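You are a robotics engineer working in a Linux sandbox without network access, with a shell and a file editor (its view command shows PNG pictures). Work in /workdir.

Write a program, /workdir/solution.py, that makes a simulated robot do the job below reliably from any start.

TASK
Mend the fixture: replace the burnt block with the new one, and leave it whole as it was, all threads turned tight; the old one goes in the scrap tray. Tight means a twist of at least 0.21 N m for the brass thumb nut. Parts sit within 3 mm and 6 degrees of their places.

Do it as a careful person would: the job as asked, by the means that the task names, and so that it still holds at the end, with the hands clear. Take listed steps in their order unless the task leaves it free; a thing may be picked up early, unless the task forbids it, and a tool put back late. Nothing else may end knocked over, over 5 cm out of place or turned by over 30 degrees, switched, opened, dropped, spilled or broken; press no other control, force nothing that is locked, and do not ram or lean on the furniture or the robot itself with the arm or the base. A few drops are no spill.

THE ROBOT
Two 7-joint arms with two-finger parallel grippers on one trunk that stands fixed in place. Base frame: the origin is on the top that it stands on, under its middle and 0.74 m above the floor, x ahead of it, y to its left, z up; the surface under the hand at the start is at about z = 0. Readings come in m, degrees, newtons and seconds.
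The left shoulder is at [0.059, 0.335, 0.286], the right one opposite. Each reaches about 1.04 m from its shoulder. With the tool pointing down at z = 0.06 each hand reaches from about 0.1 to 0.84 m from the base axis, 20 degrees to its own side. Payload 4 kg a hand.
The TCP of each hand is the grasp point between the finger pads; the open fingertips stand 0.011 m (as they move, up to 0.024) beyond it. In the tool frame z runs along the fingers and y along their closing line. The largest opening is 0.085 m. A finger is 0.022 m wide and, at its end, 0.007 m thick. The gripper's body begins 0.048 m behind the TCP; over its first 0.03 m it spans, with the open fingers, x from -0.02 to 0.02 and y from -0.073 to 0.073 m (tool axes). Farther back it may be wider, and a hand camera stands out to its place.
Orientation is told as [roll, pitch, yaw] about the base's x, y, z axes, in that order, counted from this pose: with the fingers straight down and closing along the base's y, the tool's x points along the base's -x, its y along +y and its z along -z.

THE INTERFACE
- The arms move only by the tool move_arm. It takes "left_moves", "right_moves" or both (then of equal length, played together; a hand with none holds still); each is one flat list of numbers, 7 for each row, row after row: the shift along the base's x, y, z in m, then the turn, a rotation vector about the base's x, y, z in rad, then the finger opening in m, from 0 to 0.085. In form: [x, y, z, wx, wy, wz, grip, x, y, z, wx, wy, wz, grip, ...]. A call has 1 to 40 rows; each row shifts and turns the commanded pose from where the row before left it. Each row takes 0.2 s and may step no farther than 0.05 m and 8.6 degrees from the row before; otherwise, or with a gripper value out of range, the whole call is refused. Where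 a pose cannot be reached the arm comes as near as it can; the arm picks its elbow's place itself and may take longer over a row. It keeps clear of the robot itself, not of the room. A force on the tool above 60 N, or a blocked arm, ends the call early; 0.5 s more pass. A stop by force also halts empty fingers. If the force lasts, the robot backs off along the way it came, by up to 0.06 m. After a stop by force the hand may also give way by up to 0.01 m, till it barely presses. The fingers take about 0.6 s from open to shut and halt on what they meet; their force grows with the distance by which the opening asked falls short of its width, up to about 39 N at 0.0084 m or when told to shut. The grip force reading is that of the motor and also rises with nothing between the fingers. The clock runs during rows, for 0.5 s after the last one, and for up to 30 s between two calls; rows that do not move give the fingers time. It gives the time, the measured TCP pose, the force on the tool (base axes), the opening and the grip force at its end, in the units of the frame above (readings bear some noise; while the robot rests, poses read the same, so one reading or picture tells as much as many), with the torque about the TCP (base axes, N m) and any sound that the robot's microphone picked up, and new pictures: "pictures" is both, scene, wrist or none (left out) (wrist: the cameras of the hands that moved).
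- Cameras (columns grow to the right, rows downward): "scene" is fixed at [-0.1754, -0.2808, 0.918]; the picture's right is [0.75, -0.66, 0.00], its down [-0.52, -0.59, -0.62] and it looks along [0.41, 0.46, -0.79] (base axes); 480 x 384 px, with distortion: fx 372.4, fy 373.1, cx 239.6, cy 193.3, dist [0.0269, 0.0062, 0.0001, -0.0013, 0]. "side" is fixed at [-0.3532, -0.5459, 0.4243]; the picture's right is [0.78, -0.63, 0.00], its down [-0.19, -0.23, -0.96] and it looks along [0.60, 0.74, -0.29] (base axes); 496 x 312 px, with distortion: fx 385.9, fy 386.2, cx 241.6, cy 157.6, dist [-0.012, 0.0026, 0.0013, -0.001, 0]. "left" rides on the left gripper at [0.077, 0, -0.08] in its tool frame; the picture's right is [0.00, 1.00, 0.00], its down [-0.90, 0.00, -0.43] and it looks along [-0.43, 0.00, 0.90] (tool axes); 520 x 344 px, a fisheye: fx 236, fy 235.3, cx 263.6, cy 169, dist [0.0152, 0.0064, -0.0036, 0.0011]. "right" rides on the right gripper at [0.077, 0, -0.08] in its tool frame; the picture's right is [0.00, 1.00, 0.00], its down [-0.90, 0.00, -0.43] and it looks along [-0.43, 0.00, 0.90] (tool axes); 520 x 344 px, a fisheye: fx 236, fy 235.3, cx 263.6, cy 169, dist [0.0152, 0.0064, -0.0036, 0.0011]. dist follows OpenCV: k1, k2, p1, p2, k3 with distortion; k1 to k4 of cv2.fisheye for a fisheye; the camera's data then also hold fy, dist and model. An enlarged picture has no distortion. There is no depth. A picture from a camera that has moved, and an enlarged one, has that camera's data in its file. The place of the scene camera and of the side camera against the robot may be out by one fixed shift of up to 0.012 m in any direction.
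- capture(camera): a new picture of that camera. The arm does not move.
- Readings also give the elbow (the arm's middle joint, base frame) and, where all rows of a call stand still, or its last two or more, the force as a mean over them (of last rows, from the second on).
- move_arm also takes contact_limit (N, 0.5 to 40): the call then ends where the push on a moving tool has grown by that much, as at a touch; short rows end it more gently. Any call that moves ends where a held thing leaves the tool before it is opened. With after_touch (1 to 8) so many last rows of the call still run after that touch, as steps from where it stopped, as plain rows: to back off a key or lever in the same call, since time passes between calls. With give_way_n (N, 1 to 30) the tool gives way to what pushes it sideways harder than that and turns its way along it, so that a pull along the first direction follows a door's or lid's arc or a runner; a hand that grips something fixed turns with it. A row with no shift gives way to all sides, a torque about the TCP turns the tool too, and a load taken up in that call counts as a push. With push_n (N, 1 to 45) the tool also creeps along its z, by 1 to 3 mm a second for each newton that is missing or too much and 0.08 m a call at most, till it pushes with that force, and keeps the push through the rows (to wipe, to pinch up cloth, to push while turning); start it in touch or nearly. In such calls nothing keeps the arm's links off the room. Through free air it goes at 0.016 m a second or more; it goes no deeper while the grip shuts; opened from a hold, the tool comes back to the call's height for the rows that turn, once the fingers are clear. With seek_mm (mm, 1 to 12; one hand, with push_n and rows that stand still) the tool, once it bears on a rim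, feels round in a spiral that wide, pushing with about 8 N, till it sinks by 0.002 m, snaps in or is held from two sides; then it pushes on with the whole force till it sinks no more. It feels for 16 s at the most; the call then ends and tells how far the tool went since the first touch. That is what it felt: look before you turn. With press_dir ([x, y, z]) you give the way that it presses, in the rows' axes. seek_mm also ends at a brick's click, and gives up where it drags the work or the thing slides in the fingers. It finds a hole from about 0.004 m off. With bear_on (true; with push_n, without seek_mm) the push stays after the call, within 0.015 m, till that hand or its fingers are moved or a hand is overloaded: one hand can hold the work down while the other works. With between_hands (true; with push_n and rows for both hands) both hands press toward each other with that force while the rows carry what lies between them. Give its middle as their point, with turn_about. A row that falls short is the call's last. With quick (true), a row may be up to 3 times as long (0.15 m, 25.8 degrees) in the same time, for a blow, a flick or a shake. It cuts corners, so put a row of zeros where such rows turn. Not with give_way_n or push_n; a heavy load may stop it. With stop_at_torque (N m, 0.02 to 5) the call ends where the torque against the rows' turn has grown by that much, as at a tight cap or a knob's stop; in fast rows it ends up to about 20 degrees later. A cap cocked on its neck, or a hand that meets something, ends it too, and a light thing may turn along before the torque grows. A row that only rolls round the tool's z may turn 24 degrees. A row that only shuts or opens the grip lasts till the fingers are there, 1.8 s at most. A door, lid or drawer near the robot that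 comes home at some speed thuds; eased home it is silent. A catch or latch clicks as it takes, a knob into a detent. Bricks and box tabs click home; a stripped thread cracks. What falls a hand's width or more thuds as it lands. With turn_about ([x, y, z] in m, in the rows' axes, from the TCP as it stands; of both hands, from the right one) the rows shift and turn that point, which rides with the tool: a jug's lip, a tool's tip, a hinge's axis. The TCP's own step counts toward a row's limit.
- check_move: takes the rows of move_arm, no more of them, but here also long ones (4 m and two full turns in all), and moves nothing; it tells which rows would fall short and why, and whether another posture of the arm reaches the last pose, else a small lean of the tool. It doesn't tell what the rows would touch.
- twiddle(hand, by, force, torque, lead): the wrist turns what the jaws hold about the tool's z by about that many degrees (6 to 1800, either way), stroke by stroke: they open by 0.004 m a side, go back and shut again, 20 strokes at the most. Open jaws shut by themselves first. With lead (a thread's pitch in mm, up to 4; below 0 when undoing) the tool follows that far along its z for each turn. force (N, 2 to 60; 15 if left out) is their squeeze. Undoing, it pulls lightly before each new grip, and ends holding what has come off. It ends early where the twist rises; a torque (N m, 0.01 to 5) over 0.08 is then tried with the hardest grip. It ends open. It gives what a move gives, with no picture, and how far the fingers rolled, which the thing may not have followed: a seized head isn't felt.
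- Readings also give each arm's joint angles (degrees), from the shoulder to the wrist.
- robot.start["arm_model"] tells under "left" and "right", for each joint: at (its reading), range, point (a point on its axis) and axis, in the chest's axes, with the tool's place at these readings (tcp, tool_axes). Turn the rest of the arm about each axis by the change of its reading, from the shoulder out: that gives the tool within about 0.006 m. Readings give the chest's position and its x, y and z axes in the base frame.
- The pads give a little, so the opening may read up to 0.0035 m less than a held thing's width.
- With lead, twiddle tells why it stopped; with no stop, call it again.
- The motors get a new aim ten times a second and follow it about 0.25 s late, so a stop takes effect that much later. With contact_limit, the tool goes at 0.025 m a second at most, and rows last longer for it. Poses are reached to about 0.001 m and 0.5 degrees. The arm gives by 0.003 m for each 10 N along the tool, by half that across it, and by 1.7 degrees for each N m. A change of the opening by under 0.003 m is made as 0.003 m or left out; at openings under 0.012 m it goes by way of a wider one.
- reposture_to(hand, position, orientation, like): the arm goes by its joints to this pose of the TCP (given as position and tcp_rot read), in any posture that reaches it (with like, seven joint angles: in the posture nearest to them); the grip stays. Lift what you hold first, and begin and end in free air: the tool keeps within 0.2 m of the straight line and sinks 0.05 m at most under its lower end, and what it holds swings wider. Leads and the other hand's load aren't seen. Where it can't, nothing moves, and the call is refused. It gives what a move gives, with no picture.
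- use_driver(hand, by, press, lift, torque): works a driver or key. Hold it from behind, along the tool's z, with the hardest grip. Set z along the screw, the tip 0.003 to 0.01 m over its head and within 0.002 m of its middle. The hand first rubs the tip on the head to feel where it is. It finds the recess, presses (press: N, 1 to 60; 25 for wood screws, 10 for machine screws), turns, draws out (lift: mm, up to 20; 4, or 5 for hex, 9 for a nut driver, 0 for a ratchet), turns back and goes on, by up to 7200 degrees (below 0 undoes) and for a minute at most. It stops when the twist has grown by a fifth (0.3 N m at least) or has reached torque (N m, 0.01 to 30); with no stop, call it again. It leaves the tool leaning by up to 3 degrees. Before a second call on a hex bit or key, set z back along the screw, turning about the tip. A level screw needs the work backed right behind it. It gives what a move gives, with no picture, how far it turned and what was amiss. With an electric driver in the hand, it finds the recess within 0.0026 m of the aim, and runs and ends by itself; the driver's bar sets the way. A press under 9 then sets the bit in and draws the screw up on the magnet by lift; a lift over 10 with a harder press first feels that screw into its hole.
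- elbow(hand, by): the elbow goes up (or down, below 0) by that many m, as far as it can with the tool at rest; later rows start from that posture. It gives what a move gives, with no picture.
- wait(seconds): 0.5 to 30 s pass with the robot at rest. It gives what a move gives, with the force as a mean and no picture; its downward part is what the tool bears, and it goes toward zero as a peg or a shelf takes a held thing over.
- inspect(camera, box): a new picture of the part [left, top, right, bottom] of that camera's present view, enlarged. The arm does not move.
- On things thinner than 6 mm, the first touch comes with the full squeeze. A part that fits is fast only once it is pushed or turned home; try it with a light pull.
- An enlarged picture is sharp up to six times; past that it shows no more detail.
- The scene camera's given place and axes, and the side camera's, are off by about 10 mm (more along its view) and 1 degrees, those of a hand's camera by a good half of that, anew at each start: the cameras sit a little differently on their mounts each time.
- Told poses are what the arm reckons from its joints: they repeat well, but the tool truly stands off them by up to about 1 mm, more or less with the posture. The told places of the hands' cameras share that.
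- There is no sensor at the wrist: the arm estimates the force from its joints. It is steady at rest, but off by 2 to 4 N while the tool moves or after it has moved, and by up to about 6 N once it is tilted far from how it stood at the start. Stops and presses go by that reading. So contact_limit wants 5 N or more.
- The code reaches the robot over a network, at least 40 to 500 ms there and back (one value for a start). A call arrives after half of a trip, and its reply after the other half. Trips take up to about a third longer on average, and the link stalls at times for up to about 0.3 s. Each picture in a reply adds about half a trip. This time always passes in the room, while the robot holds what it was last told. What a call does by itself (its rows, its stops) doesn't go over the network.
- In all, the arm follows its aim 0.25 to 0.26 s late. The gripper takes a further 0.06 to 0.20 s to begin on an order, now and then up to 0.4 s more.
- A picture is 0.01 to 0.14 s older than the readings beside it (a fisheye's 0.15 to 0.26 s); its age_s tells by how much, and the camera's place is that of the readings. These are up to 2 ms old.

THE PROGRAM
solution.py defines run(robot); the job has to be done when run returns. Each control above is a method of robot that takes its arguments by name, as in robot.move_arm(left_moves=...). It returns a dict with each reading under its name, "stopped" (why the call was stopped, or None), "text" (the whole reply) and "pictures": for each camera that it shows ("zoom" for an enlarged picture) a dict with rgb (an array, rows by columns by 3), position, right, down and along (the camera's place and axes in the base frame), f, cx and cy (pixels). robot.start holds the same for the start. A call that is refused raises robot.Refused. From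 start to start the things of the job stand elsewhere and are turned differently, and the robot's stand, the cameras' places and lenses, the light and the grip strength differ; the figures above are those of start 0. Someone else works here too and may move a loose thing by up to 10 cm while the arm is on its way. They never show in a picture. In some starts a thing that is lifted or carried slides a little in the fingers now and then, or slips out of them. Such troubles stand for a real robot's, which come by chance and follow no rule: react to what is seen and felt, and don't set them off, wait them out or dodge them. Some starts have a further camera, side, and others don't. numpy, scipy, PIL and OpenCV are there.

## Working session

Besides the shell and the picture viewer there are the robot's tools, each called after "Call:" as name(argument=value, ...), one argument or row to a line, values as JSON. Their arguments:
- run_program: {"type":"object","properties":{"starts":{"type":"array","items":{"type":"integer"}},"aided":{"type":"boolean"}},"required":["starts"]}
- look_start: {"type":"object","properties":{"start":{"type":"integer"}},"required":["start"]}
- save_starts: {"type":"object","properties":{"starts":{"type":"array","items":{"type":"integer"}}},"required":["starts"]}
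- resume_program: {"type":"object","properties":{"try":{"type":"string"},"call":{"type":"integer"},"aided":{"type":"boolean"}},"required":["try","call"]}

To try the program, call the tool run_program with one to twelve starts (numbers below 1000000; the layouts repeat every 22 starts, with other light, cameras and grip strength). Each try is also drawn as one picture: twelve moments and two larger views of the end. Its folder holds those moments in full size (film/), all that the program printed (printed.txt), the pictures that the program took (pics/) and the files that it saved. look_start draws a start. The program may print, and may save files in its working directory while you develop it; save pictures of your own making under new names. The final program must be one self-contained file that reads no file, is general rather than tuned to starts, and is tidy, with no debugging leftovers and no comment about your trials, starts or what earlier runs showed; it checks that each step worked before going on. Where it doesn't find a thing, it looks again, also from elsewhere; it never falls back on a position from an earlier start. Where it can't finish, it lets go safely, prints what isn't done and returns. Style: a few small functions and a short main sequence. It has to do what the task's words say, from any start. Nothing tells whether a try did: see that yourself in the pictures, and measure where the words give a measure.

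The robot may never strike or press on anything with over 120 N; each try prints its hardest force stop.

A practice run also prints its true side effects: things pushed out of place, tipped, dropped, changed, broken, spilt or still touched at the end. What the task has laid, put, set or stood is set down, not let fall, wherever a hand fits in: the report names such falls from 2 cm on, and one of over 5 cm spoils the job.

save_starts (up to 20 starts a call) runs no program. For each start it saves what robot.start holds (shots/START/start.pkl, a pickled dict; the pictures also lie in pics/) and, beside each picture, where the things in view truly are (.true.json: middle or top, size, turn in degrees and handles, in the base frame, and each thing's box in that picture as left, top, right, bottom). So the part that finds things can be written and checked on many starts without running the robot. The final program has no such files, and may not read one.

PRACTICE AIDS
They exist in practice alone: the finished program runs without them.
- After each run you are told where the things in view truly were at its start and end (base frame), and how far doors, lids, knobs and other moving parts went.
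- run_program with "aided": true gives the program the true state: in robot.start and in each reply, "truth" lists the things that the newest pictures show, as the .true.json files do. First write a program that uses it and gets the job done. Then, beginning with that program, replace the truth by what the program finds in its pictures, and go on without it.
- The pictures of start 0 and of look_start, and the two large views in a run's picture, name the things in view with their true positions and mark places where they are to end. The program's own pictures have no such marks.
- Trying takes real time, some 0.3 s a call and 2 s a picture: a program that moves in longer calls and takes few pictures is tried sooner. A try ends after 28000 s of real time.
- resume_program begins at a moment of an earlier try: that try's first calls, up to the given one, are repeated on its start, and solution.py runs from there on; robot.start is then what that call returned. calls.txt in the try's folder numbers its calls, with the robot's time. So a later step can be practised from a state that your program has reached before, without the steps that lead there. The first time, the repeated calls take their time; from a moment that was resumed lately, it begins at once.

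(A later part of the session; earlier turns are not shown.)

```bash
cd /workdir; cat dev/p4.py
```

```text
class Job:
    """The things of the job and the steps that handle them."""

    def __init__(self, robot):
        self.robot, self.bench, self.arm, self.main = robot, Bench(), None, None
        self.shunned, self.decoys, self.caution = [], [], 1
        self.arms = [Arm(robot, side) for side in ('left', 'right')]
        self.tray = Part('scrap tray', 'orange', (0.16, 0.12, 0.03), 0.015)
        self.base = Part('fixture base', 'orange', (0.216, 0.116, 0), 0.052)
        self.new, self.burnt = (Part(name, colour, (0.072, 0.04, 0.024), 0.012, [(0.02, 90, 0), (0.036, 0, 90), (0.018, 0, 180)], [shift(yaw=np.pi / 2)],
                                     shift(z=0.012), 0.003, 0.008) for name, colour in (('new block', 'yellow'), ('burnt block', 'brown')))
        self.plate = Part('nest plate', 'blue', (0.18, 0.052, 0.008), 0.004, [], [], shift(z=0.029), 0.0025, 0.064)
        self.bar = Part('press bar', 'silver', (0.1795, 0.0355, 0), 0.026, [(0.01, 0, 0), (0.02, 49, 0), (0.02, -49, 0)], [], shift(z=0.073), 0.019, 0.026)
        self.spacers = [Part('spacer', 'black', (0.02, 0.02, 0.03), 0.015, [(0.01, 0, 90)], [shift(roll=np.pi / 2)],
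                             shift(x, z=0.048), 0.009, 0.056) for x in POSTS]
        self.nuts = [Part('thumb nut', 'yellow', (0.028, 0.028, 0.0106), 0.0107, [(0.013, 0, -90), (0.013, 0, 90), (0.0053, 0, 180)],
                          [shift(z=-0.0027, roll=np.pi / 2)], shift(x, z=0.0907), 0.008, 0.009, boss=0.0072) for x in POSTS]
        posts = [Part('post', None, (0.008, 0.008, 0), 0, seat=shift(x, z=0.089)) for x in POSTS]
        guides = [Part('guide', 'black', (0.02, 0.052, 0), 0, seat=shift(x, z=0.012)) for x in (-0.032, 0.032)]
        self.riders = [self.burnt, self.plate, self.bar, *self.spacers, *self.nuts, *posts, *guides]
        for part in self.riders:
            part.on, part.local = self.base, shift(z=-THREAD * (part in self.nuts)) @ part.seat

    # Finding things

    def survey(self):
        """Maps the bench from above, finds the things and chooses the arm for the fixture."""
        views, bench = [], self.bench
        for arm in self.arms:
            arm.draw_in()
            view = arm.look()
            arm.bench_colour = view.commonest(grid(np.linspace(-0.03, 0.3, 20), np.linspace(-0.35, 0.35, 50) - 0.25 * arm.sense, [0]))
            views.append(View(view.picture, arm))
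            bench.note_bare(views[-1])
        for arm in self.arms:
            arm.park()
        for part, riders in ((self.tray, []), (self.base, self.riders), (self.new, [])):
            bench.parts += [part, *riders]
            score, at = best(bench.search([view], part, part.lies[0]) for view in views)
            part.note(shift(*at[:2, 3], yaw=pose_of(at)[5]) @ part.lies[0])
        bench.note_strangers([view.camera[:3, 3] for view in views])
        ease = lambda arm, *parts: min(0.2, *(arm.posture(part.frame @ part.turns @ part.holds[0])[1].max() for part in parts))
        self.main = max(self.arms, key=lambda arm: 10 * ease(arm, self.burnt, *self.spacers) + (ease(arm, self.new) > 0) / 2
                        + min(len(self.spots(self.plate, self.plate.lies[0], [arm])) / 80, 1))

    def calibrate(self, thing, arm):
        """Looks at a thing from several sides to learn how the camera sits on the hand."""
        self.regain(thing)
        views, values, end = [], np.zeros(9), 0.7 * thing.corners[:, 0].max()
        for x, z, wrist in ((0, 0.19, 0), (0, 0.19, 2.1), (-end, 0.16, 1), (end, 0.16, -1), (0, 0.19, -2.1)):
            self.travel(arm, self.upright(arm, shift(z=z) @ thing.frame @ shift(x), wrist, 0.01), OPEN)
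            views.append(arm.look(thing.points()))
            thing.note(thing.fit(views[-1:], thing.frame, reach=0.02)[1], thing.on)
        start, details = thing.frame, [thing] + [part for part in (self.bar, *self.nuts) if part.on is thing]
        edges = [(view, np.eye(4), view.edges(thing, thing.refit([view], start, (0, 1, 2, 5))[1], 0.001)) for view in views]
        for reach in (0.003, 0.0015, 0):
            def residue(values):
                at, mount = moved(start, values[6:], (0, 1, 5)), frame(values[:6])
                return np.concatenate([edge[3] * view.misfit(edge, at @ seat, view.told @ mount) for view, seat, edge in edges] + [0.01 * values])

            values = optimize.least_squares(residue, values, loss='cauchy', f_scale=0.0003, x_scale=0.01, gtol=1e-14).x
            arm.mount = frame(values[:6])
            thing.note(moved(start, values[6:], (0, 1, 5)), thing.on)
            views = [View(view.picture, arm) for view in views]
            edges = [(view, inv(thing.frame) @ part.frame, view.edges(part, part.frame, reach)) for view in views for part in details]
        likely = norm(values[:3]) < 0.045 and norm(values[3:6]) < 0.07
        arm.calibrated = likely and np.median([thing.fit([view], thing.frame)[0] for view in views]) > 0.5
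        if not arm.calibrated:
            arm.mount, thing.lost = np.eye(4), 1
            raise Trouble(f'the {thing.name} is not where it was')
        return True

    def locate(self, part, enough=0.55):
        """Looks whether a thing is still in its place, and notes that place more exactly."""
        part = self.base if part.on is self.base else part
        seen, at = part.refit([self.arm.look(part.points())], part.frame)
        if seen < enough:
            part.lost = 1
            raise Trouble(f'the {part.name} is not where it was')
        if seen > 0.5:
            part.note(at, part.on)

    def support(self, part, at):
        """The base if the part is seated in that frame, the tray if it lies in there, else None."""
        if part in (self.tray, self.base):
            return None
        x, y, z = (inv(self.base.frame @ part.seat) @ at)[:3, 3]
        if np.hypot(x, y) < 0.003 and -0.003 - THREAD * (part in self.nuts) < z < 0.003 and lean(at @ part.turns).min() < 0.1:
            return self.base
        return self.tray if (abs(placed(inv(self.tray.frame) @ at, part.corners)) < [0.082, 0.062, 0.07]).all() else None

    def look_round(self, at, points=None):
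        """Pictures of that place from three sides, by the arm that is at work unless that is too far for it."""
        able = [self.arm or self.main] + [arm for arm in self.arms if arm.calibrated]
        views, arm = [], min(able, key=lambda arm: max(norm(at[:2, 3] - arm.shoulder[:2]), 0.75))
        for wrist in np.array([-2, 0, 2]) * np.sign(-arm.joints[6] or 1) + RANDOM.uniform(-0.4, 0.4):
            self.travel(arm, self.upright(arm, shift(*at[:2, 3], 0.2), wrist, 0.03 if points is not None else 0.08), OPEN)
            views.append(arm.look(points))
        return views

    def guesses(self, part, views, where):
        """Scores and frames for the part in each way that it may lie in these cells, and for its being caught on the fixture."""
        if part.seat is None or not self.arm.calibrated:
            return [self.bench.search(views, part, part.lies[0], where)]
        level = (self.base.frame @ part.seat - part.lies[0])[2, 3] + 0.01
        return [*(self.bench.search(views, part, lie, where) for lie in part.lies),
                self.bench.search(views, part, part.lies[0], where & self.bench.cover(self.base.points(), 0.02), level)]

    def examine(self, part, views, at):
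        """The frame that suits close pictures of a place best, a level one if that will do, and how much of the outline is seen."""
        guesses = self.guesses(part, views, self.bench.distance(at[:2, 3]) < 0.03 + norm(part.corners[0]))
        if not self.arm.calibrated:  # Its pictures don't agree yet.
            return part.refit(views[-1:], guesses[0][1], (0, 1, 2, 5))[0], guesses[0][1]
        found = [part.refit(views, start, tries=6) for score, start in guesses if score > 0 or start is guesses[0][1]]
        if len(guesses) == 1:
            return found[0]
        found.append(part.fit(views, self.base.frame @ part.seat, (0, 1, 2, 5)))
        seen, at = best([(found[0][0] + 0.05, found[0][1]), *found])
        if seen < 0.75:
            self.bench.update(part, 0, 0)
            for share, leaning in (part.refit(views, start, range(6), 30 // len(found)) for _, start in found):
                if not part.round or -0.006 < self.bench.room(placed(leaning, part.corners)) < 0.002:  # It neither floats nor sinks in.
                    seen, at = best([(seen, at), (share - 0.12, leaning)])
        if 'block' in part.name and sum(view.pins(at @ shift(roll=np.pi)) - view.pins(at) for view in views) > 0:
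            at = at @ shift(roll=np.pi)
        if part in self.nuts and abs(at[2, 2]) > 0.8 and (at[2, 2] < 0) != (np.mean([view.boss(at) for view in views]) > 0.058):
            at = at @ shift(z=-0.0054, roll=np.pi)
        return seen, at

    def find(self, part):
        """Looks for a lost thing, first widely, then closely, and notes how it lies. Each new try looks from elsewhere."""
        bench, tries = self.bench, part.lost - 1
        part.lost += 1
        views = self.look_round(shift(*RANDOM.uniform(-0.05, 0.05, 2) * min(tries, 3)) @ part.frame)
        decoys = [bench.distance(decoy) > max(0.025, part.corners[:, 0].max() / 2) for decoy in self.decoys]
        near = best(self.guesses(part, views, np.all([bench.distance(part.frame[:2, 3]) < 0.2 + 0.1 * tries, *decoys], 0)))[1]
        views = self.look_round(near, placed(near, part.corners * 1.3))
        seen, at = self.examine(part, views, near)
        twin = any(other is not part and other.name == part.name and apart(at, other.frame) < 0.01 for other in bench.parts)
        if twin or seen < max(0.6 - 0.08 * tries, 0.3) or placed(at, part.corners)[:, 2].min() < -0.005:
            self.decoys = [*self.decoys[-1:], near[:2, 3]]
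            raise Trouble(f'the {part.name} is not to be seen')
        self.decoys = []
        part.note(at, self.support(part, at))
        if part in (self.plate, self.bar) and lean(at) < 0.3 and not part.on:
            part.face_down = at[2, 3] < 0.016 if part is self.bar else not any(view.pads(at) for view in views)

    def regain(self, *things):
        for thing in things:
            if thing and thing.lost:
                self.find(thing)

    # Planning and moving

    def failures(self, hands):
        """How often the present step has failed with the hand about there."""
        return sum((apart(hands, other) < 0.06) & (abs(hands - other).max((-1, -2)) < 0.2) for other in self.shunned)

    def cost(self, arm, hands, widths, tilt=0.8, spare=0.0):
        """How awkward these frames of the hand are for grips that wide; infinite where it would touch something or fall short."""
        ease = np.minimum(arm.posture(hands)[1], arm.posture(shift(z=HOVER) @ hands)[1])
        failed = self.failures(hands)
        cost = np.where((ease > spare) & (lean(hands) < tilt) & (failed < 3), (0.35 - ease).clip(0) * (1 + 4 * lean(hands)) + 0.3 * failed, np.inf)
        for width in np.unique(widths):
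            these = (cost < np.inf) & (widths == width)
            points = placed(hands[these], hand_points(width))
            cost[these] += np.where(self.bench.room(points, 0.15) > 0, 2 * self.bench.near(points) ** 0.5, np.inf)
        return cost

    def upright(self, arm, at, wrist, leeway=0.0):
        """A pose there, or with some leeway nearby, with the fingers down and the last joint near that angle."""
        self.bench.update(margin=0.005)
        around = np.vstack([[0, 0, 0], *(circle(times * leeway, 0, 8) for times in (1, 2, 4, 8))])
        hands = shift(*(at[:3, 3] + around).T[..., None], yaw=np.arange(0, 6.28, 0.1)).reshape(-1, 4, 4)
        cost = self.cost(arm, hands, 0.036).clip(0, 99) + abs(arm.posture(hands)[0][:, 6] - wrist)
        return arm.pose_for(hands[np.argmin(cost + 15 * apart(hands @ shift(-leeway / 2), at))])

    def served(self, spots, part, arms):
        """Some of the spots where all these arms take the part easily: from above or, if it is tipped, aslant so as to right it."""
        self.bench.update(part)
        for arm in arms * (len(spots) > 0):
            holds, tipped, slope = part.plain_holds, lean(spots[0]), (spots[0] @ part.plain_holds)[:, 2]
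            if tipped > 0.1:
                holds = holds[(lean(holds) < tipped - 0.45) & (slope[:, 2] > 0.7) & ((slope[:, 0] < -0.6) | (abs(slope[:, 0] - 0.5) < 0.1))]
            else:
                holds = holds[(lean(holds) < 0.1) & (part.span(holds) == part.width)]
            cost = self.cost(arm, shift(z=0.003 * tipped) @ spots[:, None] @ holds, part.span(holds), spare=0.1 + 0.06 * tipped)
            spots = spots[(cost < 0.6).any(1)]
            if not len(spots):
                break
        return spots[np.isin(np.arange(len(spots)) + 1, np.geomspace(1, len(spots) + 1, 4000).astype(int))]

    def spots(self, part, lie, arms):
        return self.served(self.bench.spots(part, lie), part, arms)

    def keep_room(self):
        """Keeps spots free for the long parts, and one where a block can go from one hand to the other."""
        for part, arms in ((self.plate, [self.main]), (self.bar, [self.main]), (self.new, self.arms)):
            self.bench.kept += [(part.width, placed(spot, part.corners)) for spot in self.spots(part, part.lies[0], arms)[:1]]

    def plan(self, part, goals, on=None):
        """The arm, hold and goal that move the part with the least tilt and travel; None if there are none."""
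        self.bench.update(part, 0.0025, self.caution)
        held, fixture, found = part.on in self.arms, self.base in (on, part.on), [(-np.inf, None)]
        long = part in (self.plate, self.bar)  # These go back the way round that they came off, where they can.
        turns, holds = part.turns[:1] if held or long else part.turns, inv(part.local)[None] if held else part.holds
        length = apart(goals, part.frame) + (long and on is self.base) * 2 * np.arange(len(goals))
        widths, tilt, slant = part.span(holds), 0.6 if fixture else 0.8, np.arccos((goals[:, 2, :3] @ holds[:, :3, 2].T).clip(-1, 1))
        for arm in [part.on] if held else [self.main] if fixture else self.arms:
            starts = part.frame @ turns[:, None] @ holds
            wrist = arm.posture(starts)[0][..., 6]
            first = 0 * wrist if held else self.cost(arm, starts, widths, tilt) + lean(starts) + part.hold_costs + 0.01 * abs(wrist - arm.joints[6])
            rough = first.min(0) + slant + length[:, None] + 0.6 * (arm is not self.arm)
            rough[(slant > tilt + 0.3 * (on is None)) | (fixture & (widths != part.width))] = np.inf
            order = np.argsort(rough, axis=None)[:np.isfinite(rough).sum()]
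            for batch in range(0, len(order), 12000):
                goal, hold = np.unravel_index(order[batch:batch + 12000], rough.shape)
                ends, turn = eased(goals[goal] @ holds[hold]), first.argmin(0)[hold]
                total = rough[goal, hold] + self.cost(arm, shift(z=0.002 * (on is None)) @ ends, widths[hold], tilt) + 0.04 * abs(arm.posture(ends)[0][:, 6] - wrist[turn, hold])
< truncated lines 222-289 >
...         raise Trouble('the hand cannot get down')

    def pick(self, arm, part, hold, doubt):
        """Takes the part in that hold and lifts it clear of its place. Without doubt about that place, it may be out of sight."""
        hand, width = part.frame @ hold, part.span(hold)
        above = part.points()[:, 2].max() + 0.012 - placed(hand, hand_points(width))[:, 2].min()
        self.travel(arm, raised(arm.pose_for(hand) + above * slanted_up(hand), max(HOVER - above, 0)), width + SLACK)
        for enough in [0.55] if part.on is self.base else [0.55, 0.3]:
            self.locate(part, enough * doubt)
            if apart(part.frame @ hold, hand) > 0.008:
                raise Trouble(f'the {part.name} has been moved')
            self.lower(arm, arm.pose_for(part.frame @ hold) + above * slanted_up(hand))
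        pose = arm.pose_for(part.frame @ hold)
        self.bench.update(part, 0.0025)
        deeper = part is self.plate and self.bench.room(placed(frame(pose), hand_points(width))) > DEEPER + 0.002
        self.lower(arm, raised(pose, -DEEPER * deeper))
        arm.grip(width - 0.009)
        self.bench.update(part)
        lift = 0.012 - min(self.bench.room(placed(part.frame, part.solid)), 0)
        before, part.on, part.local = (part.on, part.local), arm, inv(hold)
        if not arm.holds(part):
            raise Trouble(f'the fingers missed the {part.name}')
        if not arm.move(raised(pose, lift), contact_limit=18):
            if arm.holds(part):
                arm.move(pose, contact_limit=12)
                part.on, part.local, part.lost = *before, 1
            raise Trouble(f'the {part.name} did not come away')

    def sink(self, arm, part, down, entry):
        """Lowers the held part till it rests, feeling for the way in where it catches; True if it got down."""
        for _ in range(3):
            if not arm.holds(part) or arm.move(down, down, contact_limit=10, step=0.003) or arm.pose[2] < down[2] + 0.003:
                break
            if entry and arm.holds(part):
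                arm.read(self.robot.move_arm(**{arm.side + '_moves': [0.0] * 6 + [arm.gap]}, push_n=8, seek_mm=4, press_dir=[0, 0, -1]), new_aim=True)
                down[:2] = arm.pose[:2]
        return arm.holds(part) and arm.pose[2] < down[2] + 0.014

    def put(self, arm, part, goal, on):
        """Sets the held part down in the goal frame: on the base, in the tray or on the bench, and looks if it rests so."""
        entry, seat = part.entry * (on is self.base), inv(on.frame) @ goal if on else goal
        self.travel(arm, raised(arm.pose_for(eased(goal @ inv(part.local))), entry + (0.06 if on is self.tray else 0.02)))
        if on and part not in (self.plate, self.bar):  # These two hide the base.
            self.locate(on, 0.35)
        seen, at = part.fit([arm.look(part.points())], part.frame, [2])
        if seen > 0.55 and at[2, 3] < part.frame[2, 3] - 0.002:
            part.note(at, arm)
        goal = on.frame @ seat if on else goal
        down = arm.pose_for(eased(goal @ inv(part.local)))
        self.lower(arm, raised(down, entry + 0.012))
        if not self.sink(arm, part, down, entry):
            self.base.lost = int(entry > 0)
            raise Trouble(f'the {part.name} did not go down')
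        high = arm.pose[2] > down[2] + 0.0035
        part.note(goal, on)
        arm.release()
        seen, at = part.refit([arm.look(part.points())], goal)
        if seen < (0.3 if on is self.tray else 0.45) or (self.support(part, at) is not on if on else high):
            part.lost = 1
            raise Trouble(f'the {part.name} does not rest where it was put')
        part.note(goal if entry else at, on)
        if entry:
            self.locate(on, 0.35)

    def drag(self, part):
        """Draws a part that is hemmed in toward the open, with the shut fingertips pressed on it; True if they get at it."""
        self.bench.update(part, 0.0025, self.caution)
        along, ahead, roll, pitch, yaw = grid([0] if part.round else [0, 0.6, -0.6, 0.9, -0.9], [0, 0.12, 0.22], [0, 0.3, -0.3],
                                              [0, 0.26, -0.26, 0.52, -0.52], np.arange(0, 6.28, 0.13)).T
        points = placed(part.frame, along[:, None] * [(np.ptp(part.corners[:, 0]) - part.width) / 2, 0, 0])
        for way in self.bench.ways_out(part):
            hands = shift(*(points + ahead[:, None] * way).T, roll, pitch, yaw) @ shift(z=finger_reach(0))
            costs = [self.cost(arm, hands, 0) + self.cost(arm, shift(*way) @ hands, 0) for arm in self.arms]
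            costs += lean(hands) + abs(roll) + 2 * abs(along) + 3 * ahead
            if costs.min() < np.inf:
                arm = self.arms[costs.min(1).argmin()]
                pose = arm.pose_for(hands[costs.min(0).argmin()])
                self.travel(arm, raised(pose, HOVER), 0.001)
                self.shunned.append(frame(pose))
                self.lower(arm, raised(pose, part.points()[:, 2].max() - part.frame[2, 3] + 0.005))
                arm.move(pose, pose, contact_limit=6)
                arm.move(arm.aim, arm.aim + np.r_[way, 0, 0, 0], step=0.003, push_n=6, press_dir=[0, 0, -1])
                arm.aim = arm.pose
                return True

    def turn_over(self, arm, part):
        """Has the other hand take the held plate or bar by its end and roll it over, high above the bench."""
        helper, back, turn = self.arms[arm.side == 'left'], shift(z=0.08), shift(yaw=np.pi * (part.local[0, 0] < 0))
        aloft = shift(0.2, 0, 0.4, roll=arm.sense * np.pi / 4) @ shift(yaw=arm.sense * np.pi / 2)
        self.travel(arm, arm.pose_for(aloft @ turn @ inv(part.local)))
        again = part.frame @ turn @ part.holds[0] @ shift(z=-DEEPER * (part is self.plate))
        rolls = part.frame @ turn @ shift(0.078, z=-0.005 * (part is self.bar), pitch=np.pi / 2) @ shift(yaw=np.linspace(0, arm.sense * np.pi, 9))
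        helper.reposture(helper.pose_for(rolls[0] @ back))
        helper.grip(OPEN)
        helper.settle(helper.pose_for(rolls[0]))
        helper.grip(part.width - 0.009)
        if helper.holds(part):
            arm.grip(OPEN)
            arm.move(arm.pose_for(again @ back))
            helper.move(*map(helper.pose_for, rolls))
            arm.settle(arm.pose_for(again))
            arm.grip(part.width - 0.009)
            part.local, part.face_down = inv(part.holds[0]), False
        helper.grip(OPEN)
        helper.move(helper.pose_for(helper.frame @ back))
        helper.park()
        if not arm.holds(part):
            raise Trouble(f'the {part.name} could not be turned over')

    def bring(self, part, goals=None, on=None):
        """Brings the part into one of the goal frames on a thing, or else to a free spot. Where that takes
        unscrewing, a new grip or a turn over first, it does only that and returns nothing true."""
        held, doubt = part.on in self.arms, not part.lost
        if not held:
            self.regain(self.base, on, part)
        if on and part.on is on:
            return True
        if part in self.nuts and part.on is self.base:
            return self.undo(part)
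        plan, takers = on and not held and self.plan(part, on.frame @ goals, on), self.arms if on is self.tray else [self.main]
        detours = (self.plan(part, self.spots(part, lie, arms)) for lie in part.lies for arms in (takers, []))
        arm, hold, goal = plan or next(filter(None, detours), [None] * 3)
        if not arm:
            if not part.on and not self.drag(part):
                self.caution = 0.5  # What hems it in may lean away: the hand feels for that.
            part.lost = int(not held)
            raise Trouble(f'there is no way to move the {part.name}')
        if not arm.calibrated:
            return not self.calibrate(self.base if part.round and norm(self.base.frame[:2, 3] - arm.shoulder[:2]) < 0.7 else part, arm)
        if not held:
            self.shunned.append(part.frame @ hold)
            self.pick(arm, part, hold, doubt)
            self.shunned.pop()
        if part.face_down:
            return self.turn_over(arm, part)
        self.shunned.append(eased(goal @ hold))
        self.put(arm, part, goal, on if plan else None)
        self.shunned.pop()
        return bool(plan) if on else part.stands()

    def stage(self, part):
        """Leaves the new block where the main arm takes it easily, or brings it to such a place."""
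        return (part.stands() and len(self.served(part.frame[None], part, [self.main]))) or self.bring(part)

    def recover(self, part):
        """Gets the hand clear after a step that went wrong."""
        arm = self.arm
        if part.on is arm and not arm.holds(part):
            part.on, part.local, part.lost = None, shift(*arm.pose[:2]) @ part.lies[0], 1
        if part.on is not arm:
            arm.grip(max(arm.gap, min(arm.opening + SLACK, OPEN)))
        up = np.r_[arm.aim[:2], max(arm.aim[2], min(arm.aim[2] + 0.07, 0.2)), arm.aim[3:]]
        away = up[:2] - FEET[norm(FEET - up[:2], axis=1).argmin()]
        arm.move(up, up) or arm.move(up + np.r_[0.2 * away, 0, 0, 0, 0])
        arm.tuck()

    def insist(self, step, part, *where):
        """Repeats a step, getting clear after each mishap, till it is done."""
        self.shunned, self.caution, reason = [], 1, f'the {part.name} could not be moved'
        for _ in range(24):
            try:
                if step(part, *where):
                    return
            except (Trouble, self.robot.Refused) as trouble:
                reason = trouble
                self.recover(part)
        raise Trouble(reason)

    # Threads

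    def sweep(self, nut):
        """The hand's poses at both ends of the longest clear stroke round a nut, the undoing way."""
        middle = self.upright(self.main, nut.frame @ nut.holds[0], 0)
        poses = middle + np.linspace(-2.4, 2.4, 49)[:, None] * [0, 0, 0, 0, 0, 1]
        poses[:, 5] -= self.main.sense * self.main.posture(frame(middle))[0][6]
        self.bench.update(nut)
        runs = ndimage.label(self.cost(self.main, frame(poses), nut.width) < np.inf)[0]
        return poses[runs == np.bincount(runs, runs > 0).argmax()][[0, -1]]

    def strokes(self, nut, sense, most):
        """Turns a nut off (sense 1) or on (-1) by strokes of the wrist; tells the turns after each, still gripping."""
        arm = self.main
        self.travel(arm, raised(self.sweep(nut).mean(0), HOVER), nut.width + SLACK)
        self.locate(nut)
        first, last = self.sweep(nut)[::sense]
        middle, stroke, left = (first + last) / 2, (last - first)[5] / 2 / np.pi, (nut.seat - nut.local)[2, 3]
        rise = lambda turns: np.clip(turns * LEAD, left - THREAD, left)
        arm.settle(raised(middle, 0.025))
        self.lower(arm, middle)
        for done in np.arange(0, sense * most, stroke):
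            arm.move(raised(first, rise(done)), gap=nut.width + 0.012)
            arm.grip(nut.width - 0.006)
            if not arm.holds(nut):
                nut.lost = 1
                raise Trouble('the fingers missed a thumb nut')
            arm.move(raised(last, rise(done + stroke)))
            yield abs(done + stroke)
            arm.grip(nut.width + 0.012)
        arm.move(raised(first.clip(middle - 1, middle + 1), rise(done + stroke)))

    def undo(self, nut):
        """Unscrews a nut till it comes away in the hand."""
        arm, top, left = self.main, (self.base.frame @ nut.seat @ nut.holds[0])[2, 3], (nut.seat - nut.local)[2, 3]
        for turns in self.strokes(nut, 1, 10):
            if turns > 0.9 + left / LEAD and (arm.move(raised(arm.aim, 0.02), contact_limit=10) or arm.pose[2] > top + 0.008):
                nut.on, nut.local = arm, inv(nut.holds[0])
                return
        raise Trouble('a thumb nut does not come off')

    def twist(self, nut, torque):
        """Turns the nut on by a third of a turn; True if the twist rose to that torque."""
        arm, start = self.main, self.main.aim
        reply = self.robot.twiddle(hand=arm.side, by=120, lead=LEAD * 1000, torque=torque)
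        arm.read(reply, new_aim=True)
        lowest = (self.base.frame @ nut.seat @ nut.holds[0])[2, 3] - THREAD
        arm.move(np.r_[start[:2], max(arm.pose[2], lowest), start[3:]], gap=nut.width + 0.012)
        return 'rose to the torque' in (reply['stopped'] or '')

    def tighten(self, nut):
        """Screws a nut on till the twist is well over the tight one, and looks whether it is down on the bar."""
        if not self.bring(nut, nut.seat @ nut.turns, self.base):
            return False
        for _ in self.strokes(nut, -1, 4.2):
            pass
        tight = any(self.twist(nut, TIGHT) for _ in range(14))
        for torque in [TIGHT, TIGHT, 2 * TIGHT] * tight:
            self.twist(nut, torque)
        arm, nut.local = self.main, shift(z=-THREAD) @ nut.seat
        arm.release()
        self.locate(nut)
        seen, at = nut.fit([arm.look(nut.points())], nut.frame, (0, 1))
        if not tight or seen < 0.45 or apart(at, nut.frame) > 0.0025:
            nut.lost = 1
            raise Trouble('a thumb nut is not tight')
        return True

    def let_go(self):
        """Sets down whatever a hand still holds and draws that hand up."""
        arm = self.arm
        if any(part.on is arm for part in self.bench.parts if arm):
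            arm.move(np.r_[arm.aim[:2], 0.01, arm.aim[3:]], contact_limit=8)
            arm.release()


def tray_places(part):
    """Frames for the part on the tray's floor, any way up and well inside its walls."""
    inside = grid([0, -0.015, 0.015, -0.03, 0.03], [0, -0.015, 0.015], np.arange(0, 6.2, np.pi / 6))
    goals = np.vstack([shift(inside[:, 0], inside[:, 1], -0.011, yaw=inside[:, 2]) @ lie for lie in part.lies])
    return goals[(np.abs(placed(goals, part.corners)[..., :2]) < [0.06, 0.04]).all((1, 2))]


def steps_of(job):
    """The steps of the job in their order: the name of each, what does it and with what."""
    stack = [job.plate, *job.spacers, job.bar]
    return [('fetch the new block', job.stage, job.new),
            *((f'take off the {part.name}', job.bring, part) for part in [*job.nuts, *stack[::-1]]),
            ('scrap the burnt block', job.bring, job.burnt, tray_places(job.burnt), job.tray),
            *((f'fit the {part.name}', job.bring, part, part.seat @ part.turns, job.base) for part in [job.new, *stack, *job.nuts]),
            *(('tighten the thumb nut', job.tighten, nut) for nut in job.nuts)]


def run(robot):
    job = Job(robot)
    steps = steps_of(job)
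    try:
        job.survey()
        job.insist(job.calibrate, job.base, job.main)
        job.keep_room()
        while steps:
            job.insist(*steps[0][1:])
            steps.pop(0)
        job.retire()
    except (Trouble, robot.Refused) as trouble:
        job.let_go()
        print(f'Stopped: {trouble}. Not done:', ', '.join(step[0] for step in steps) or 'take the hands away')
```

```bash
cd /workdir; sed -n 220,292p dev/p4.py; cat dev/p1.py
```

```text
                ends, turn = eased(goals[goal] @ holds[hold]), first.argmin(0)[hold]
                total = rough[goal, hold] + self.cost(arm, shift(z=0.002 * (on is None)) @ ends, widths[hold], tilt) + 0.04 * abs(arm.posture(ends)[0][:, 6] - wrist[turn, hold])
                i = total.argmin()
                if total[i] < np.inf:
                    found.append((-total[i], (arm, turns[turn[i]] @ holds[hold[i]], goals[goal[i]] @ inv(turns[turn[i]]))))
                    break
        return best(found)[1]

    def door(self, arm, toward):
        """The pose by which the arm passes between its home and the work: on that side, if there is room, else on the inner one."""
        bearing = arm.bearing(toward)
        direct, inner = (arm.facing(np.sign(side) * np.clip(abs(bearing), 0.8, 1.2), 0.22, 0.28) for side in (bearing, arm.sense))
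        return direct if self.bench.room(placed(frame(direct), hand_points(OPEN))) > -1 else inner

    def travel(self, arm, goal, gap=None):
        """Takes the hand to the goal, or as far above it as is clear, by the lowest and shortest of some arcs."""
        if arm is not self.arm:
            self.retire()
            arm.reposture(arm.home)
            arm.reposture(self.door(arm, frame(goal)))
            self.arm = arm
        arm.gap, share, bench = min(gap or arm.gap, OPEN), np.linspace(0, 1, 70)[:, None], self.bench
        bench.update()
        load = [placed(part.local, part.solid * [1.1, 1.1, 1]) for part in bench.parts if part.on is arm]
        points = np.vstack([hand_points(arm.gap, 0) * [0.94, 0.94, 1], *load])
        bows = grid([0, 0.04, -0.05, 0.09, 0.15, 0.22], [0, 0.07, -0.07], [0, 0.06, 0.12, 0.2], [0], [0], [0])
        paths = []
        for turned, tilted in ((share, 1), ((2 * share - 0.5).clip(0, 1), (abs(4 * share - 2) - 1).clip(0))):  # It may straighten to turn.
            ways = arm.aim + share * (goal - arm.aim) + np.sin(np.pi * share) ** 0.7 * bows[:, None]
            bearing = np.unwrap(np.arctan2(*(ways[..., :2] - arm.shoulder[:2]).T[::-1]).T)[..., None]
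            ways[..., 3:] = arm.aim[3:] + turned * (goal - arm.aim)[3:]
            ways[..., 3:5] *= tilted
            ways[..., 5:] += bearing - bearing[:, :1] - turned * (bearing[:, -1:] - bearing[:, :1])
            paths += list(ways)
        paths = np.array(paths)
        for _ in range(2):
            lift, (joints, ease) = (0.018 - bench.room(placed(frame(paths), points))).clip(0), arm.posture(frame(paths))
            blocked = (lift > 0.3) | (ease < -0.25)
            z = paths[..., 2] + lift * ~blocked
            paths[..., 2] = np.minimum(np.maximum.accumulate(z, 1), np.maximum.accumulate(z[:, ::-1], 1)[:, ::-1])
        barred = (blocked & ~np.logical_and.accumulate(blocked, 1)).any(1) | blocked[:, -1]  # A way may begin in a bad place.
        barred |= abs(np.diff(joints[..., 6])).max(1) > 3
        lengths = norm(np.diff(paths[..., :3], axis=1), axis=2).sum(1)
        risk = 3 * bench.near(placed(frame(paths), points)) ** 0.5 + len(load) * 0.3 * bench.widened(bench.fixed > 0, 0.05)[bench.cells(paths)]
        risk += 30 * (blocked | (ease < 0)) + 5 * self.failures(frame(paths))
        way = np.argmin(lengths + 2 * z.max(1) + (0.3 - ease.min(1)).clip(0) + risk.mean(1) + 99 * barred)
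        if barred[way]:
            raise Trouble('there is no clear way')
        count = int(max(lengths[way] / 0.028, abs(np.diff(paths[way, :, 3:], axis=0)).sum() / 0.135)) + 1
        path = paths[way, np.linspace(0, len(share) - 1, count + 1).round().astype(int)]
        path[:, 2] = ndimage.maximum_filter1d(path[:, 2], 3)
        for leg in np.array_split(path, len(path) // (8 if abs(path[:, 3:5]).max() < 0.6 else 3) + 1):  # Tilting swings the elbow.
            if not arm.move(*leg, leg[-1]):
                self.shunned.insert(0, arm.frame)
                raise Trouble('the arm was stopped on its way')
            arm.tuck()

    def retire(self):
        if self.arm:
            self.travel(self.arm, self.door(self.arm, self.arm.frame))
            self.arm.reposture(self.arm.home)
            self.arm.park()
        self.arm = None

    # Handling things

    def lower(self, arm, pose):
        """Brings the hand down to the pose, unless that takes a wide turn or it meets something."""
        if abs(pose - arm.aim)[3:].max() > 0.5 or not (arm.move(pose, contact_limit=12) and arm.settle(pose)):
            raise Trouble('the hand cannot get down')

    def pick(self, arm, part, hold, doubt):
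        """Takes the part in that hold and lifts it clear of its place. Without doubt about that place, it may be out of sight."""


class Arm:
    """One arm: its readings, a rough model of its reach, its moves and its camera."""

    def __init__(self, robot, side):
        self.robot, self.side, self.sense = robot, side, 1 if side == 'right' else -1
        model = robot.start['arm_model'][side]
        points = np.array(model['point'] + [model['tcp']]) + robot.start['chest position']
        self.shoulder = np.r_[points[0, :2], points[1, 2]]
        self.links = norm(points[[3, 5, 7]] - points[[1, 3, 5]], axis=1)
        self.read(robot.start, new_aim=True)
        self.gap, self.mount, self.calibrated, self.bench_colour = OPEN, np.eye(4), False, np.ones(3)
        self.wide = View(robot.start['pictures'][side], self)
        self.lens, self.home = inv(self.frame) @ self.wide.told, self.facing(0, 0.19, 0.45)

    def read(self, reply, new_aim=False):
        """Takes in a reply; False if the call was stopped or fell short."""
        get = lambda name: np.array(reply[f'{self.side}_{name}'])
        self.reply, self.joints, self.opening = reply, np.radians(get('joint angles')), float(get('opening'))
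        self.frame = frame(np.r_[get('position'), np.radians(get('tcp_rot'))])
        self.pose = self.pose_for(self.frame, self.sense * self.joints[6])
        stopped = reply['stopped'] or 'out of reach' in reply['text']
        if new_aim or stopped:
            self.aim = self.pose
        return not stopped

    def bearing(self, hand):
        wrist = hand[..., :3, 3] + self.links[2] * hand[..., :3, 2] - self.shoulder
        return np.arctan2(wrist[..., 1], wrist[..., 0])

    def pose_for(self, hand, wrist=None):
        """The pose of this frame, its yaw counted as the last joint has to turn for it."""
        pose = pose_of(hand)
        middle = self.bearing(hand) - np.pi + (self.sense * self.posture(hand)[0][6] if wrist is None else wrist)
        return np.r_[pose[:5], middle + wrap(pose[5] - middle)]

    def posture(self, hands):
        """Joint angles with the elbow up for frames of the hand, and how far they stay from their ends."""
        upper, fore, hand = self.links
        wrist = hands[..., :3, 3] + hand * hands[..., :3, 2] - self.shoulder
        span, bearing = norm(wrist, axis=-1), self.bearing(hands)
        elbow = np.arccos(np.clip((span ** 2 - 0.025 ** 2 - upper ** 2 - fore ** 2) / (2 * upper * fore), -1, 1))
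        lean = np.arccos(wrist[..., 2] / span) - np.arctan2(fore * np.sin(elbow), upper + fore * np.cos(elbow))
        rest = np.swapaxes(shift(pitch=lean + elbow, yaw=bearing)[..., :3, :3], -1, -2) @ hands[..., :3, :3] * [1, -1, -1]
        twist, bend = np.arctan2(rest[..., 1, 2], rest[..., 0, 2]), np.arccos(np.clip(rest[..., 2, 2], -1, 1))
        roll = np.arctan2(rest[..., 2, 1], -rest[..., 2, 0])
        joints = np.stack([self.sense * bearing, lean, 0 * lean, elbow, -self.sense * twist, bend, -self.sense * roll], -1)
        outward = hands[..., :2, 3] - self.shoulder[:2]
        upright = np.arctan2(hands[..., 1, 0], hands[..., 0, 0]) + np.pi - np.arctan2(outward[..., 1], outward[..., 0])
        roll = np.maximum(abs(roll), abs(wrap(upright + roll) - roll))  # The last joint has to allow for straightening the hand.
        mast = 2 * (1.74 - joints[..., 0]) + 20 * (0.3 - self.sense * wrist[..., 1]).clip(0)
        margins = [2 * (2.53 - elbow), elbow - 0.5, 2.04 - bend, bend - 0.08, 1.6 - abs(twist), 2.95 - roll, mast]
        return joints, np.min(margins, axis=0)

    def rows(self, path, step, turn):
        poses = [self.aim]
        for goal in path:
            count = max(norm((goal - poses[-1])[:3]) / step, np.abs(goal - poses[-1])[3:].sum() / turn)
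            poses += list(np.linspace(poses[-1], goal, int(count) + 2)[1:])
        poses = np.array(poses)
        turns = Rotation.from_euler('xyz', poses[:, 3:])
        return np.c_[np.diff(poses[:, :3].round(4), axis=0), (turns[1:] * turns[:-1].inv()).as_rotvec(),
                     np.full(len(poses) - 1, self.gap)].ravel().tolist()

    def move(self, *path, gap=None, step=0.04, turn=0.145, **options):
        """Moves through the poses; False if it was stopped or fell short."""
        self.gap = self.gap if gap is None else gap
        rows, self.aim = self.rows(path, step, turn), path[-1]
        return all(self.read(self.robot.move_arm(**{self.side + '_moves': rows[i:i + 280]}, **options)) for i in range(0, len(rows), 280))

    def settle(self, pose):
        """Moves there and corrects what the arm stands off."""
        for _ in range(3):
            if not self.move(pose, pose):
                return False
            if np.abs((self.pose - pose) * [1, 1, 0.5, 0.05, 0.05, 0.07]).max() < 0.0004:
                break
            self.aim = pose + 0.6 * (self.pose - pose)
        return True

    def grip(self, gap):
        self.gap = gap
        self.read(self.robot.move_arm(**{self.side + '_moves': [0.0] * 6 + [gap]}))

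    def release(self):
        """Opens the fingers a little and draws them up."""
        self.grip(max(self.gap, min(self.opening + SLACK, OPEN)))
        clear = self.aim + 0.03 * slanted_up(self.frame)
        self.move(clear, *[raised(clear, HOVER - 0.03)] * 2)

    def holds(self, part):
        return abs(self.opening + 0.001 - part.span(inv(part.local))) < 0.004

    def reposture(self, pose, like=None):
        like = np.degrees(self.posture(frame(pose))[0] if like is None else like)
        self.read(self.robot.reposture_to(hand=self.side, position=pose[:3].tolist(), orientation=np.degrees(wrap(pose[3:])).tolist(),
                                          like=like.tolist()), new_aim=True)

    def tuck(self):
        """Where the elbow has swung aside, brings it back up, in steps so small that the hand stays in its place."""
        pose, goal = self.aim, self.posture(frame(self.aim))[0]
        if goal[0] > 1.35 and goal[1] > 0.3:
            goal[::2] += [-0.2, -0.3, 0.15, 0.1]  # Reaching across, it stays ahead of the mast.
        swing = abs(self.joints[2] - goal[2])
        with suppress(self.robot.Refused):
            for like in np.linspace(self.joints, goal, (swing > 0.27) * int(swing / 0.42 + 2))[1:]:
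                self.reposture(pose, like)

    def facing(self, bearing, radius, z, pitch=0.0):
        """A pose beside the arm's own foot, the camera outward."""
        return self.pose_for(shift(*self.shoulder[:2], z, yaw=bearing) @ shift(radius, pitch=pitch, yaw=np.pi))

    def draw_in(self):
        """Brings the hand back from the furniture and up over the arm's own foot."""
        home = self.home
        near = np.r_[min(self.pose[0], home[0]), self.pose[1], max(self.pose[2], 0.38), self.pose[3:]]
        near[5] = 0.75 * near[5] + 0.25 * (self.bearing(frame(near)) - np.pi)
        self.move(near, np.r_[home[0], (near[1:] + home[1:]) / 2], home, gap=0.02)
        self.reposture(home)

    def park(self):
        self.reposture(self.facing(0, 0.25, 0.67, 0.55))

    def look(self, points=None):
        """A new picture, enlarged around these points if there are any."""
        if points is None:
            return View(self.robot.capture(camera=self.side)['pictures'][self.side], self)
        pixels, size = self.wide.project(points, self.frame @ self.lens @ self.mount), self.wide.rgb.shape[1::-1]
        half = np.minimum(np.ptp(pixels, axis=0).max() / 2 + 22, min(size) / 2)
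        middle = ((pixels.min(0) + pixels.max(0)) / 2).clip(half, size - half)
        reply = self.robot.inspect(camera=self.side, box=np.r_[middle - half, middle + half].astype(int).tolist())
        return View(reply['pictures']['zoom'], self)
```

```bash
cd /workdir; ls runs | tail -15; ls runs/039_start242 | head -20; sed -n 515,545p runs/039_start242/calls.txt | cut -c1-330
```

```text
038_start5
038_start7
038_start9
039_start231
039_start232
039_start233
039_start234
039_start235
039_start236
039_start237
039_start238
039_start239
039_start240
039_start241
039_start242
calls.txt
film
film.png
pics
printed.txt
solution.py
515 1067.5 s move_arm
516 1068.6 s move_arm
517 1070.4 s move_arm
518 1071.5 s move_arm
519 1074.9 s move_arm
520 1076.3 s reposture_to
521 1078.6 s move_arm
522 1080.7 s move_arm
523 1082.1 s reposture_to
524 1083.6 s reposture_to
525 1083.8 s inspect
526 1084.4 s inspect
527 1086.6 s move_arm
528 1087.6 s move_arm
529 1088.7 s move_arm
530 1091.0 s move_arm
531 1092.5 s move_arm
532 1093.9 s move_arm
533 1094.1 s inspect
534 1095.4 s move_arm
535 1096.5 s move_arm
536 1100.2 s move_arm
537 1102.5 s move_arm
538 1104.1 s reposture_to
539 1104.3 s capture
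540 1107.0 s move_arm
541 1108.8 s move_arm
542 1110.7 s move_arm
543 1112.6 s reposture_to
544 1112.8 s capture
545 1115.4 s move_arm
```

```bash
cd /workdir; cat > solution.py <<'EOF'
import numpy as np
def run(robot):
    for side in ('left', 'right'):
        print(side, robot.start[side + '_position'], robot.start[side + '_tcp_rot'], robot.start[side + '_opening'], robot.start[side + '_force'])
    side = min(('left', 'right'), key=lambda s: robot.start[s + '_position'][2])
    r = robot.inspect(camera=side, box=[200, 170, 330, 300])
    for t in r['truth'] if isinstance(r['truth'], list) else r['truth'].items():
        s = str(t)
        if any(k in s for k in ('nut', 'base', 'bar')):
            print(s[:400])
EOF
cat dev/p0.py | head -104
```

```text
"""Mends the fixture: takes it apart, swaps the burnt block for the new one and builds it up again."""
from contextlib import suppress

import cv2
import numpy as np
from numpy.linalg import inv, norm
from scipy import ndimage, optimize
from scipy.spatial.transform import Rotation

# A pose is [x, y, z, roll, pitch, yaw] in m and rad, a frame is its 4 x 4 matrix. In the hand's frame the
# fingers point along -z and close along y, and the camera stands out toward -x.
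OPEN = 0.085  # The widest opening of the fingers.
SLACK = 0.014  # How much wider than a part they open.
DEEPER = 0.007  # The thin plate is held by this much more of the fingers where there is room under it.
HOVER = 0.09  # How high above a hold the hand stops to look.
LEAD, THREAD = 0.00125, 0.007  # How far a thumb nut goes in one turn, and from loose to tight.
TIGHT = 0.3  # The twist in N m up to which it is turned: well over the 0.21 that is asked for.
POSTS = (-0.075, 0.075)  # Where the posts stand along the fixture's base.
FEET = np.array([[0.06, 0.33], [0.06, -0.33]])  # Where the arms stand.
RANDOM = np.random.default_rng(0)


class Trouble(Exception):
    """A step did not work."""


def wrap(angle):
    return (angle + np.pi) % (2 * np.pi) - np.pi


def frame(pose):
    rows = np.reshape(pose, (-1, 6))
    matrix = np.tile(np.eye(4), (len(rows), 1, 1))
    matrix[:, :3, :3], matrix[:, :3, 3] = Rotation.from_euler('xyz', rows[:, 3:]).as_matrix(), rows[:, :3]
    return matrix.reshape(*np.shape(pose)[:-1], 4, 4)


def shift(x=0.0, y=0.0, z=0.0, roll=0.0, pitch=0.0, yaw=0.0):
    return frame(np.stack(np.broadcast_arrays(x, y, z, roll, pitch, yaw), -1))


def pose_of(matrix):
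    return np.r_[matrix[:3, 3], Rotation.from_matrix(matrix[:3, :3]).as_euler('xyz')]


def placed(matrix, points):
    return points @ np.swapaxes(matrix[..., :3, :3], -1, -2) + matrix[..., None, :3, 3]


def apart(one, other):
    return norm(one[..., :3, 3] - other[..., :3, 3], axis=-1)


def lean(matrix):
    return np.arccos(matrix[..., 2, 2].clip(-1, 1))


def raised(pose, by):
    return pose + [0, 0, by, 0, 0, 0]


def moved(matrix, values, free):
    """The frame shifted along and turned about the base's axes; `free` tells which entries of a pose the values are."""
    change = np.zeros(6)
    change[list(free)] = values
    return shift(*matrix[:3, 3]) @ frame(change) @ shift(*-matrix[:3, 3]) @ matrix


def best(found):
    return max(found, key=lambda one: one[0])


def grid(*values):
    return np.stack(np.meshgrid(*values, indexing='ij'), -1).reshape(-1, len(values))


def circle(radius, z, count):
    angles = np.arange(count) * 2 * np.pi / count
    return np.c_[radius * np.cos(angles), radius * np.sin(angles), np.full(count, z)]


def finger_reach(gap):
    """How far the fingertips stand beyond the TCP at this opening."""
    return np.sqrt(0.0572 ** 2 - (gap / 2 - 0.0052) ** 2) - 0.0324


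def hand_points(width, slack=SLACK):
    """Points on the fingers as they close by that slack to that width, the body, the camera and the wrist."""
    half, tip = min(width + slack * (width > 0), OPEN) / 2, -finger_reach(width)
    fingers = [grid([-0.011, 0, 0.011], [-half - out, half + out], [z]) for out, z in ((0, tip), (0.007, tip), (0.016, 0), (0.028, 0.02))]
    body = grid(np.linspace(-0.024, 0.024, 5), np.linspace(-0.075, 0.075, 13), [0.044])
    camera = grid(np.linspace(-0.103, -0.05, 5), np.linspace(-0.024, 0.024, 5), [0.066])
    return np.vstack([*fingers, body, camera, *(circle(min(0.03 + 0.15 * z, 0.06), z, 16) for z in np.arange(0.075, 0.37, 0.04))])


def eased(hands):
    """Frames of the hand for laying a part down: steep ones lean less, and the part tips the rest of the way."""
    steep = abs(hands[..., 2, 0]) > 0.6
    return shift(z=0.003 * steep) @ hands @ shift(pitch=0.26 * steep * np.sign(hands[..., 2, 0]))


def slanted_up(hand):
    """A change of pose that rises by 1 m and keeps between the fingers what is there."""
    return np.r_[[0, 0, 1] - hand[2, 1] * hand[:3, 1], 0, 0, 0] / (1 - hand[2, 1] ** 2)
```

Call:
resume_program(
  try="039_start242",
  call=530,
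  aided=true,
)

```text
start 242: the program ran to its end; ended at 1091 s after 1 calls; force stops 0; side effects: fx nut0 is still touched; picture: runs/040_start242/film.png
truly, at the start (base frame, m): fixture base middle [0.221, 0.25, 0.071], turned -114.0 degrees; new block middle [0.059, -0.102, 0.015], turned -37.0 degrees; blue nest plate middle [0.22, 0.25, 0.083], turned -114.0 degrees; black spacer middle [0.251, 0.319, 0.1], turned -114.0 degrees; black spacer middle [0.19, 0.181, 0.1], turned -114.0 degrees; press bar middle [0.22, 0.25, 0.112], turned -114.0 degrees; brass thumb nut middle [0.251, 0.319, 0.133], turned -114.0 degrees; brass thumb nut middle [0.19, 0.181, 0.133], turned -114.0 degrees; burnt block middle [0.22, 0.25, 0.067], turned -114.0 degrees; scrap tray top [0.235, -0.16, 0.004], turned -90.0 degrees; bottom second small parts cabinet drawer middle [0.565, -0.002, 0.339], slid to 0.0 (shut 0.0, open 0.125); third second small parts cabinet drawer middle [0.565, -0.002, 0.412], slid to 0.0 (shut 0.0, open 0.125); bottom left small parts cabinet drawer middle [0.565, 0.095, 0.339], slid to 0.0 (shut 0.0, open 0.125); third left small parts cabinet drawer middle [0.565, 0.095, 0.412], slid to 0.0 (shut 0.0, open 0.125); bottom third small parts cabinet drawer middle [0.565, -0.099, 0.339], slid to 0.0 (shut 0.0, open 0.125); third third small parts cabinet drawer middle [0.565, -0.099, 0.412], slid to 0.0 (shut 0.0, open 0.125)
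truly, at the end (base frame, m): fixture base middle [0.22, 0.25, 0.071], turned -114.0 degrees; new block middle [0.221, 0.25, 0.067], turned 66.0 degrees; blue nest plate middle [0.221, 0.25, 0.083], turned -114.0 degrees; black spacer middle [0.251, 0.319, 0.1], turned -112.0 degrees; black spacer middle [0.191, 0.182, 0.1], turned -114.0 degrees; press bar middle [0.221, 0.25, 0.112], turned -114.0 degrees; brass thumb nut middle [0.25, 0.321, 0.149], turned -108.0 degrees; brass thumb nut middle [0.19, 0.181, 0.14], turned 156.0 degrees; burnt block middle [0.235, -0.128, 0.019], turned -180.0 degrees; scrap tray top [0.235, -0.16, 0.004], turned -90.0 degrees; leaflet middle [0.457, 0.213, 0.133], turned -91.0 degrees; top left small parts cabinet drawer middle [0.565, 0.095, 0.558], slid to 0.0 (shut 0.0, open 0.125); second left small parts cabinet drawer middle [0.565, 0.095, 0.485], slid to 0.0 (shut 0.0, open 0.125); bottom left small parts cabinet drawer middle [0.565, 0.095, 0.339], slid to 0.0 (shut 0.0, open 0.125); third left small parts cabinet drawer middle [0.565, 0.095, 0.412], slid to 0.0 (shut 0.0, open 0.125); top second small parts cabinet drawer middle [0.565, -0.002, 0.558], slid to 0.0 (shut 0.0, open 0.125)
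truly, parts that move: bottom second small parts cabinet drawer slides from 0 (shut) to 125 (open) mm: 0 at the start, 0 to 0 on the way, 0 at the end; third second small parts cabinet drawer slides from 0 (shut) to 125 (open) mm: 0 at the start, 0 to 0 on the way, 0 at the end; bottom left small parts cabinet drawer slides from 0 (shut) to 125 (open) mm: 0 at the start, 0 to 0 on the way, 0 at the end; third left small parts cabinet drawer slides from 0 (shut) to 125 (open) mm: 0 at the start, 0 to 0 on the way, 0 at the end; bottom third small parts cabinet drawer slides from 0 (shut) to 125 (open) mm: 0 at the start, 0 to 0 on the way, 0 at the end; third third small parts cabinet drawer slides from 0 (shut) to 125 (open) mm: 0 at the start, 0 to 0 on the way, 0 at the end; second right small parts cabinet drawer slides from 0 (shut) to 125 (open) mm: 0 at the start, 0 to 0 on the way, 0 at the end; third right small parts cabinet drawer slides from 0 (shut) to 125 (open) mm: 0 at the start, 0 to 0 on the way, 0 at the end
left [0.3098, 0.3303, 0.67] [-0.1, 31.6, -180.0] 0.0541 [-0.1, 2.3, 0.8]
right [0.2482, 0.3156, 0.1671] [-0.1, 15.4, -113.8] 0.0275 [-1.7, -2.5, 7.9]
{'name': 'fixture base', 'centre': [0.22, 0.25, 0.071], 'size': [0.22, 0.12, 0.141], 'yaw': -114.0, 'tilt': 0, 'foot_top_z': [0.0, 0.141]}
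{'name': 'press bar', 'centre': [0.221, 0.25, 0.112], 'size': [0.18, 0.036, 0.026], 'yaw': -114.0, 'tilt': 0, 'foot_top_z': [0.099, 0.125]}
{'name': 'brass thumb nut', 'centre': [0.25, 0.321, 0.149], 'size': [0.028, 0.028, 0.016], 'yaw': -108.0, 'tilt': 1, 'foot_top_z': [0.141, 0.157]}
{'name': 'brass thumb nut', 'centre': [0.19, 0.181, 0.14], 'size': [0.028, 0.028, 0.016], 'yaw': 156.0, 'tilt': 0, 'foot_top_z': [0.132, 0.148]}
```

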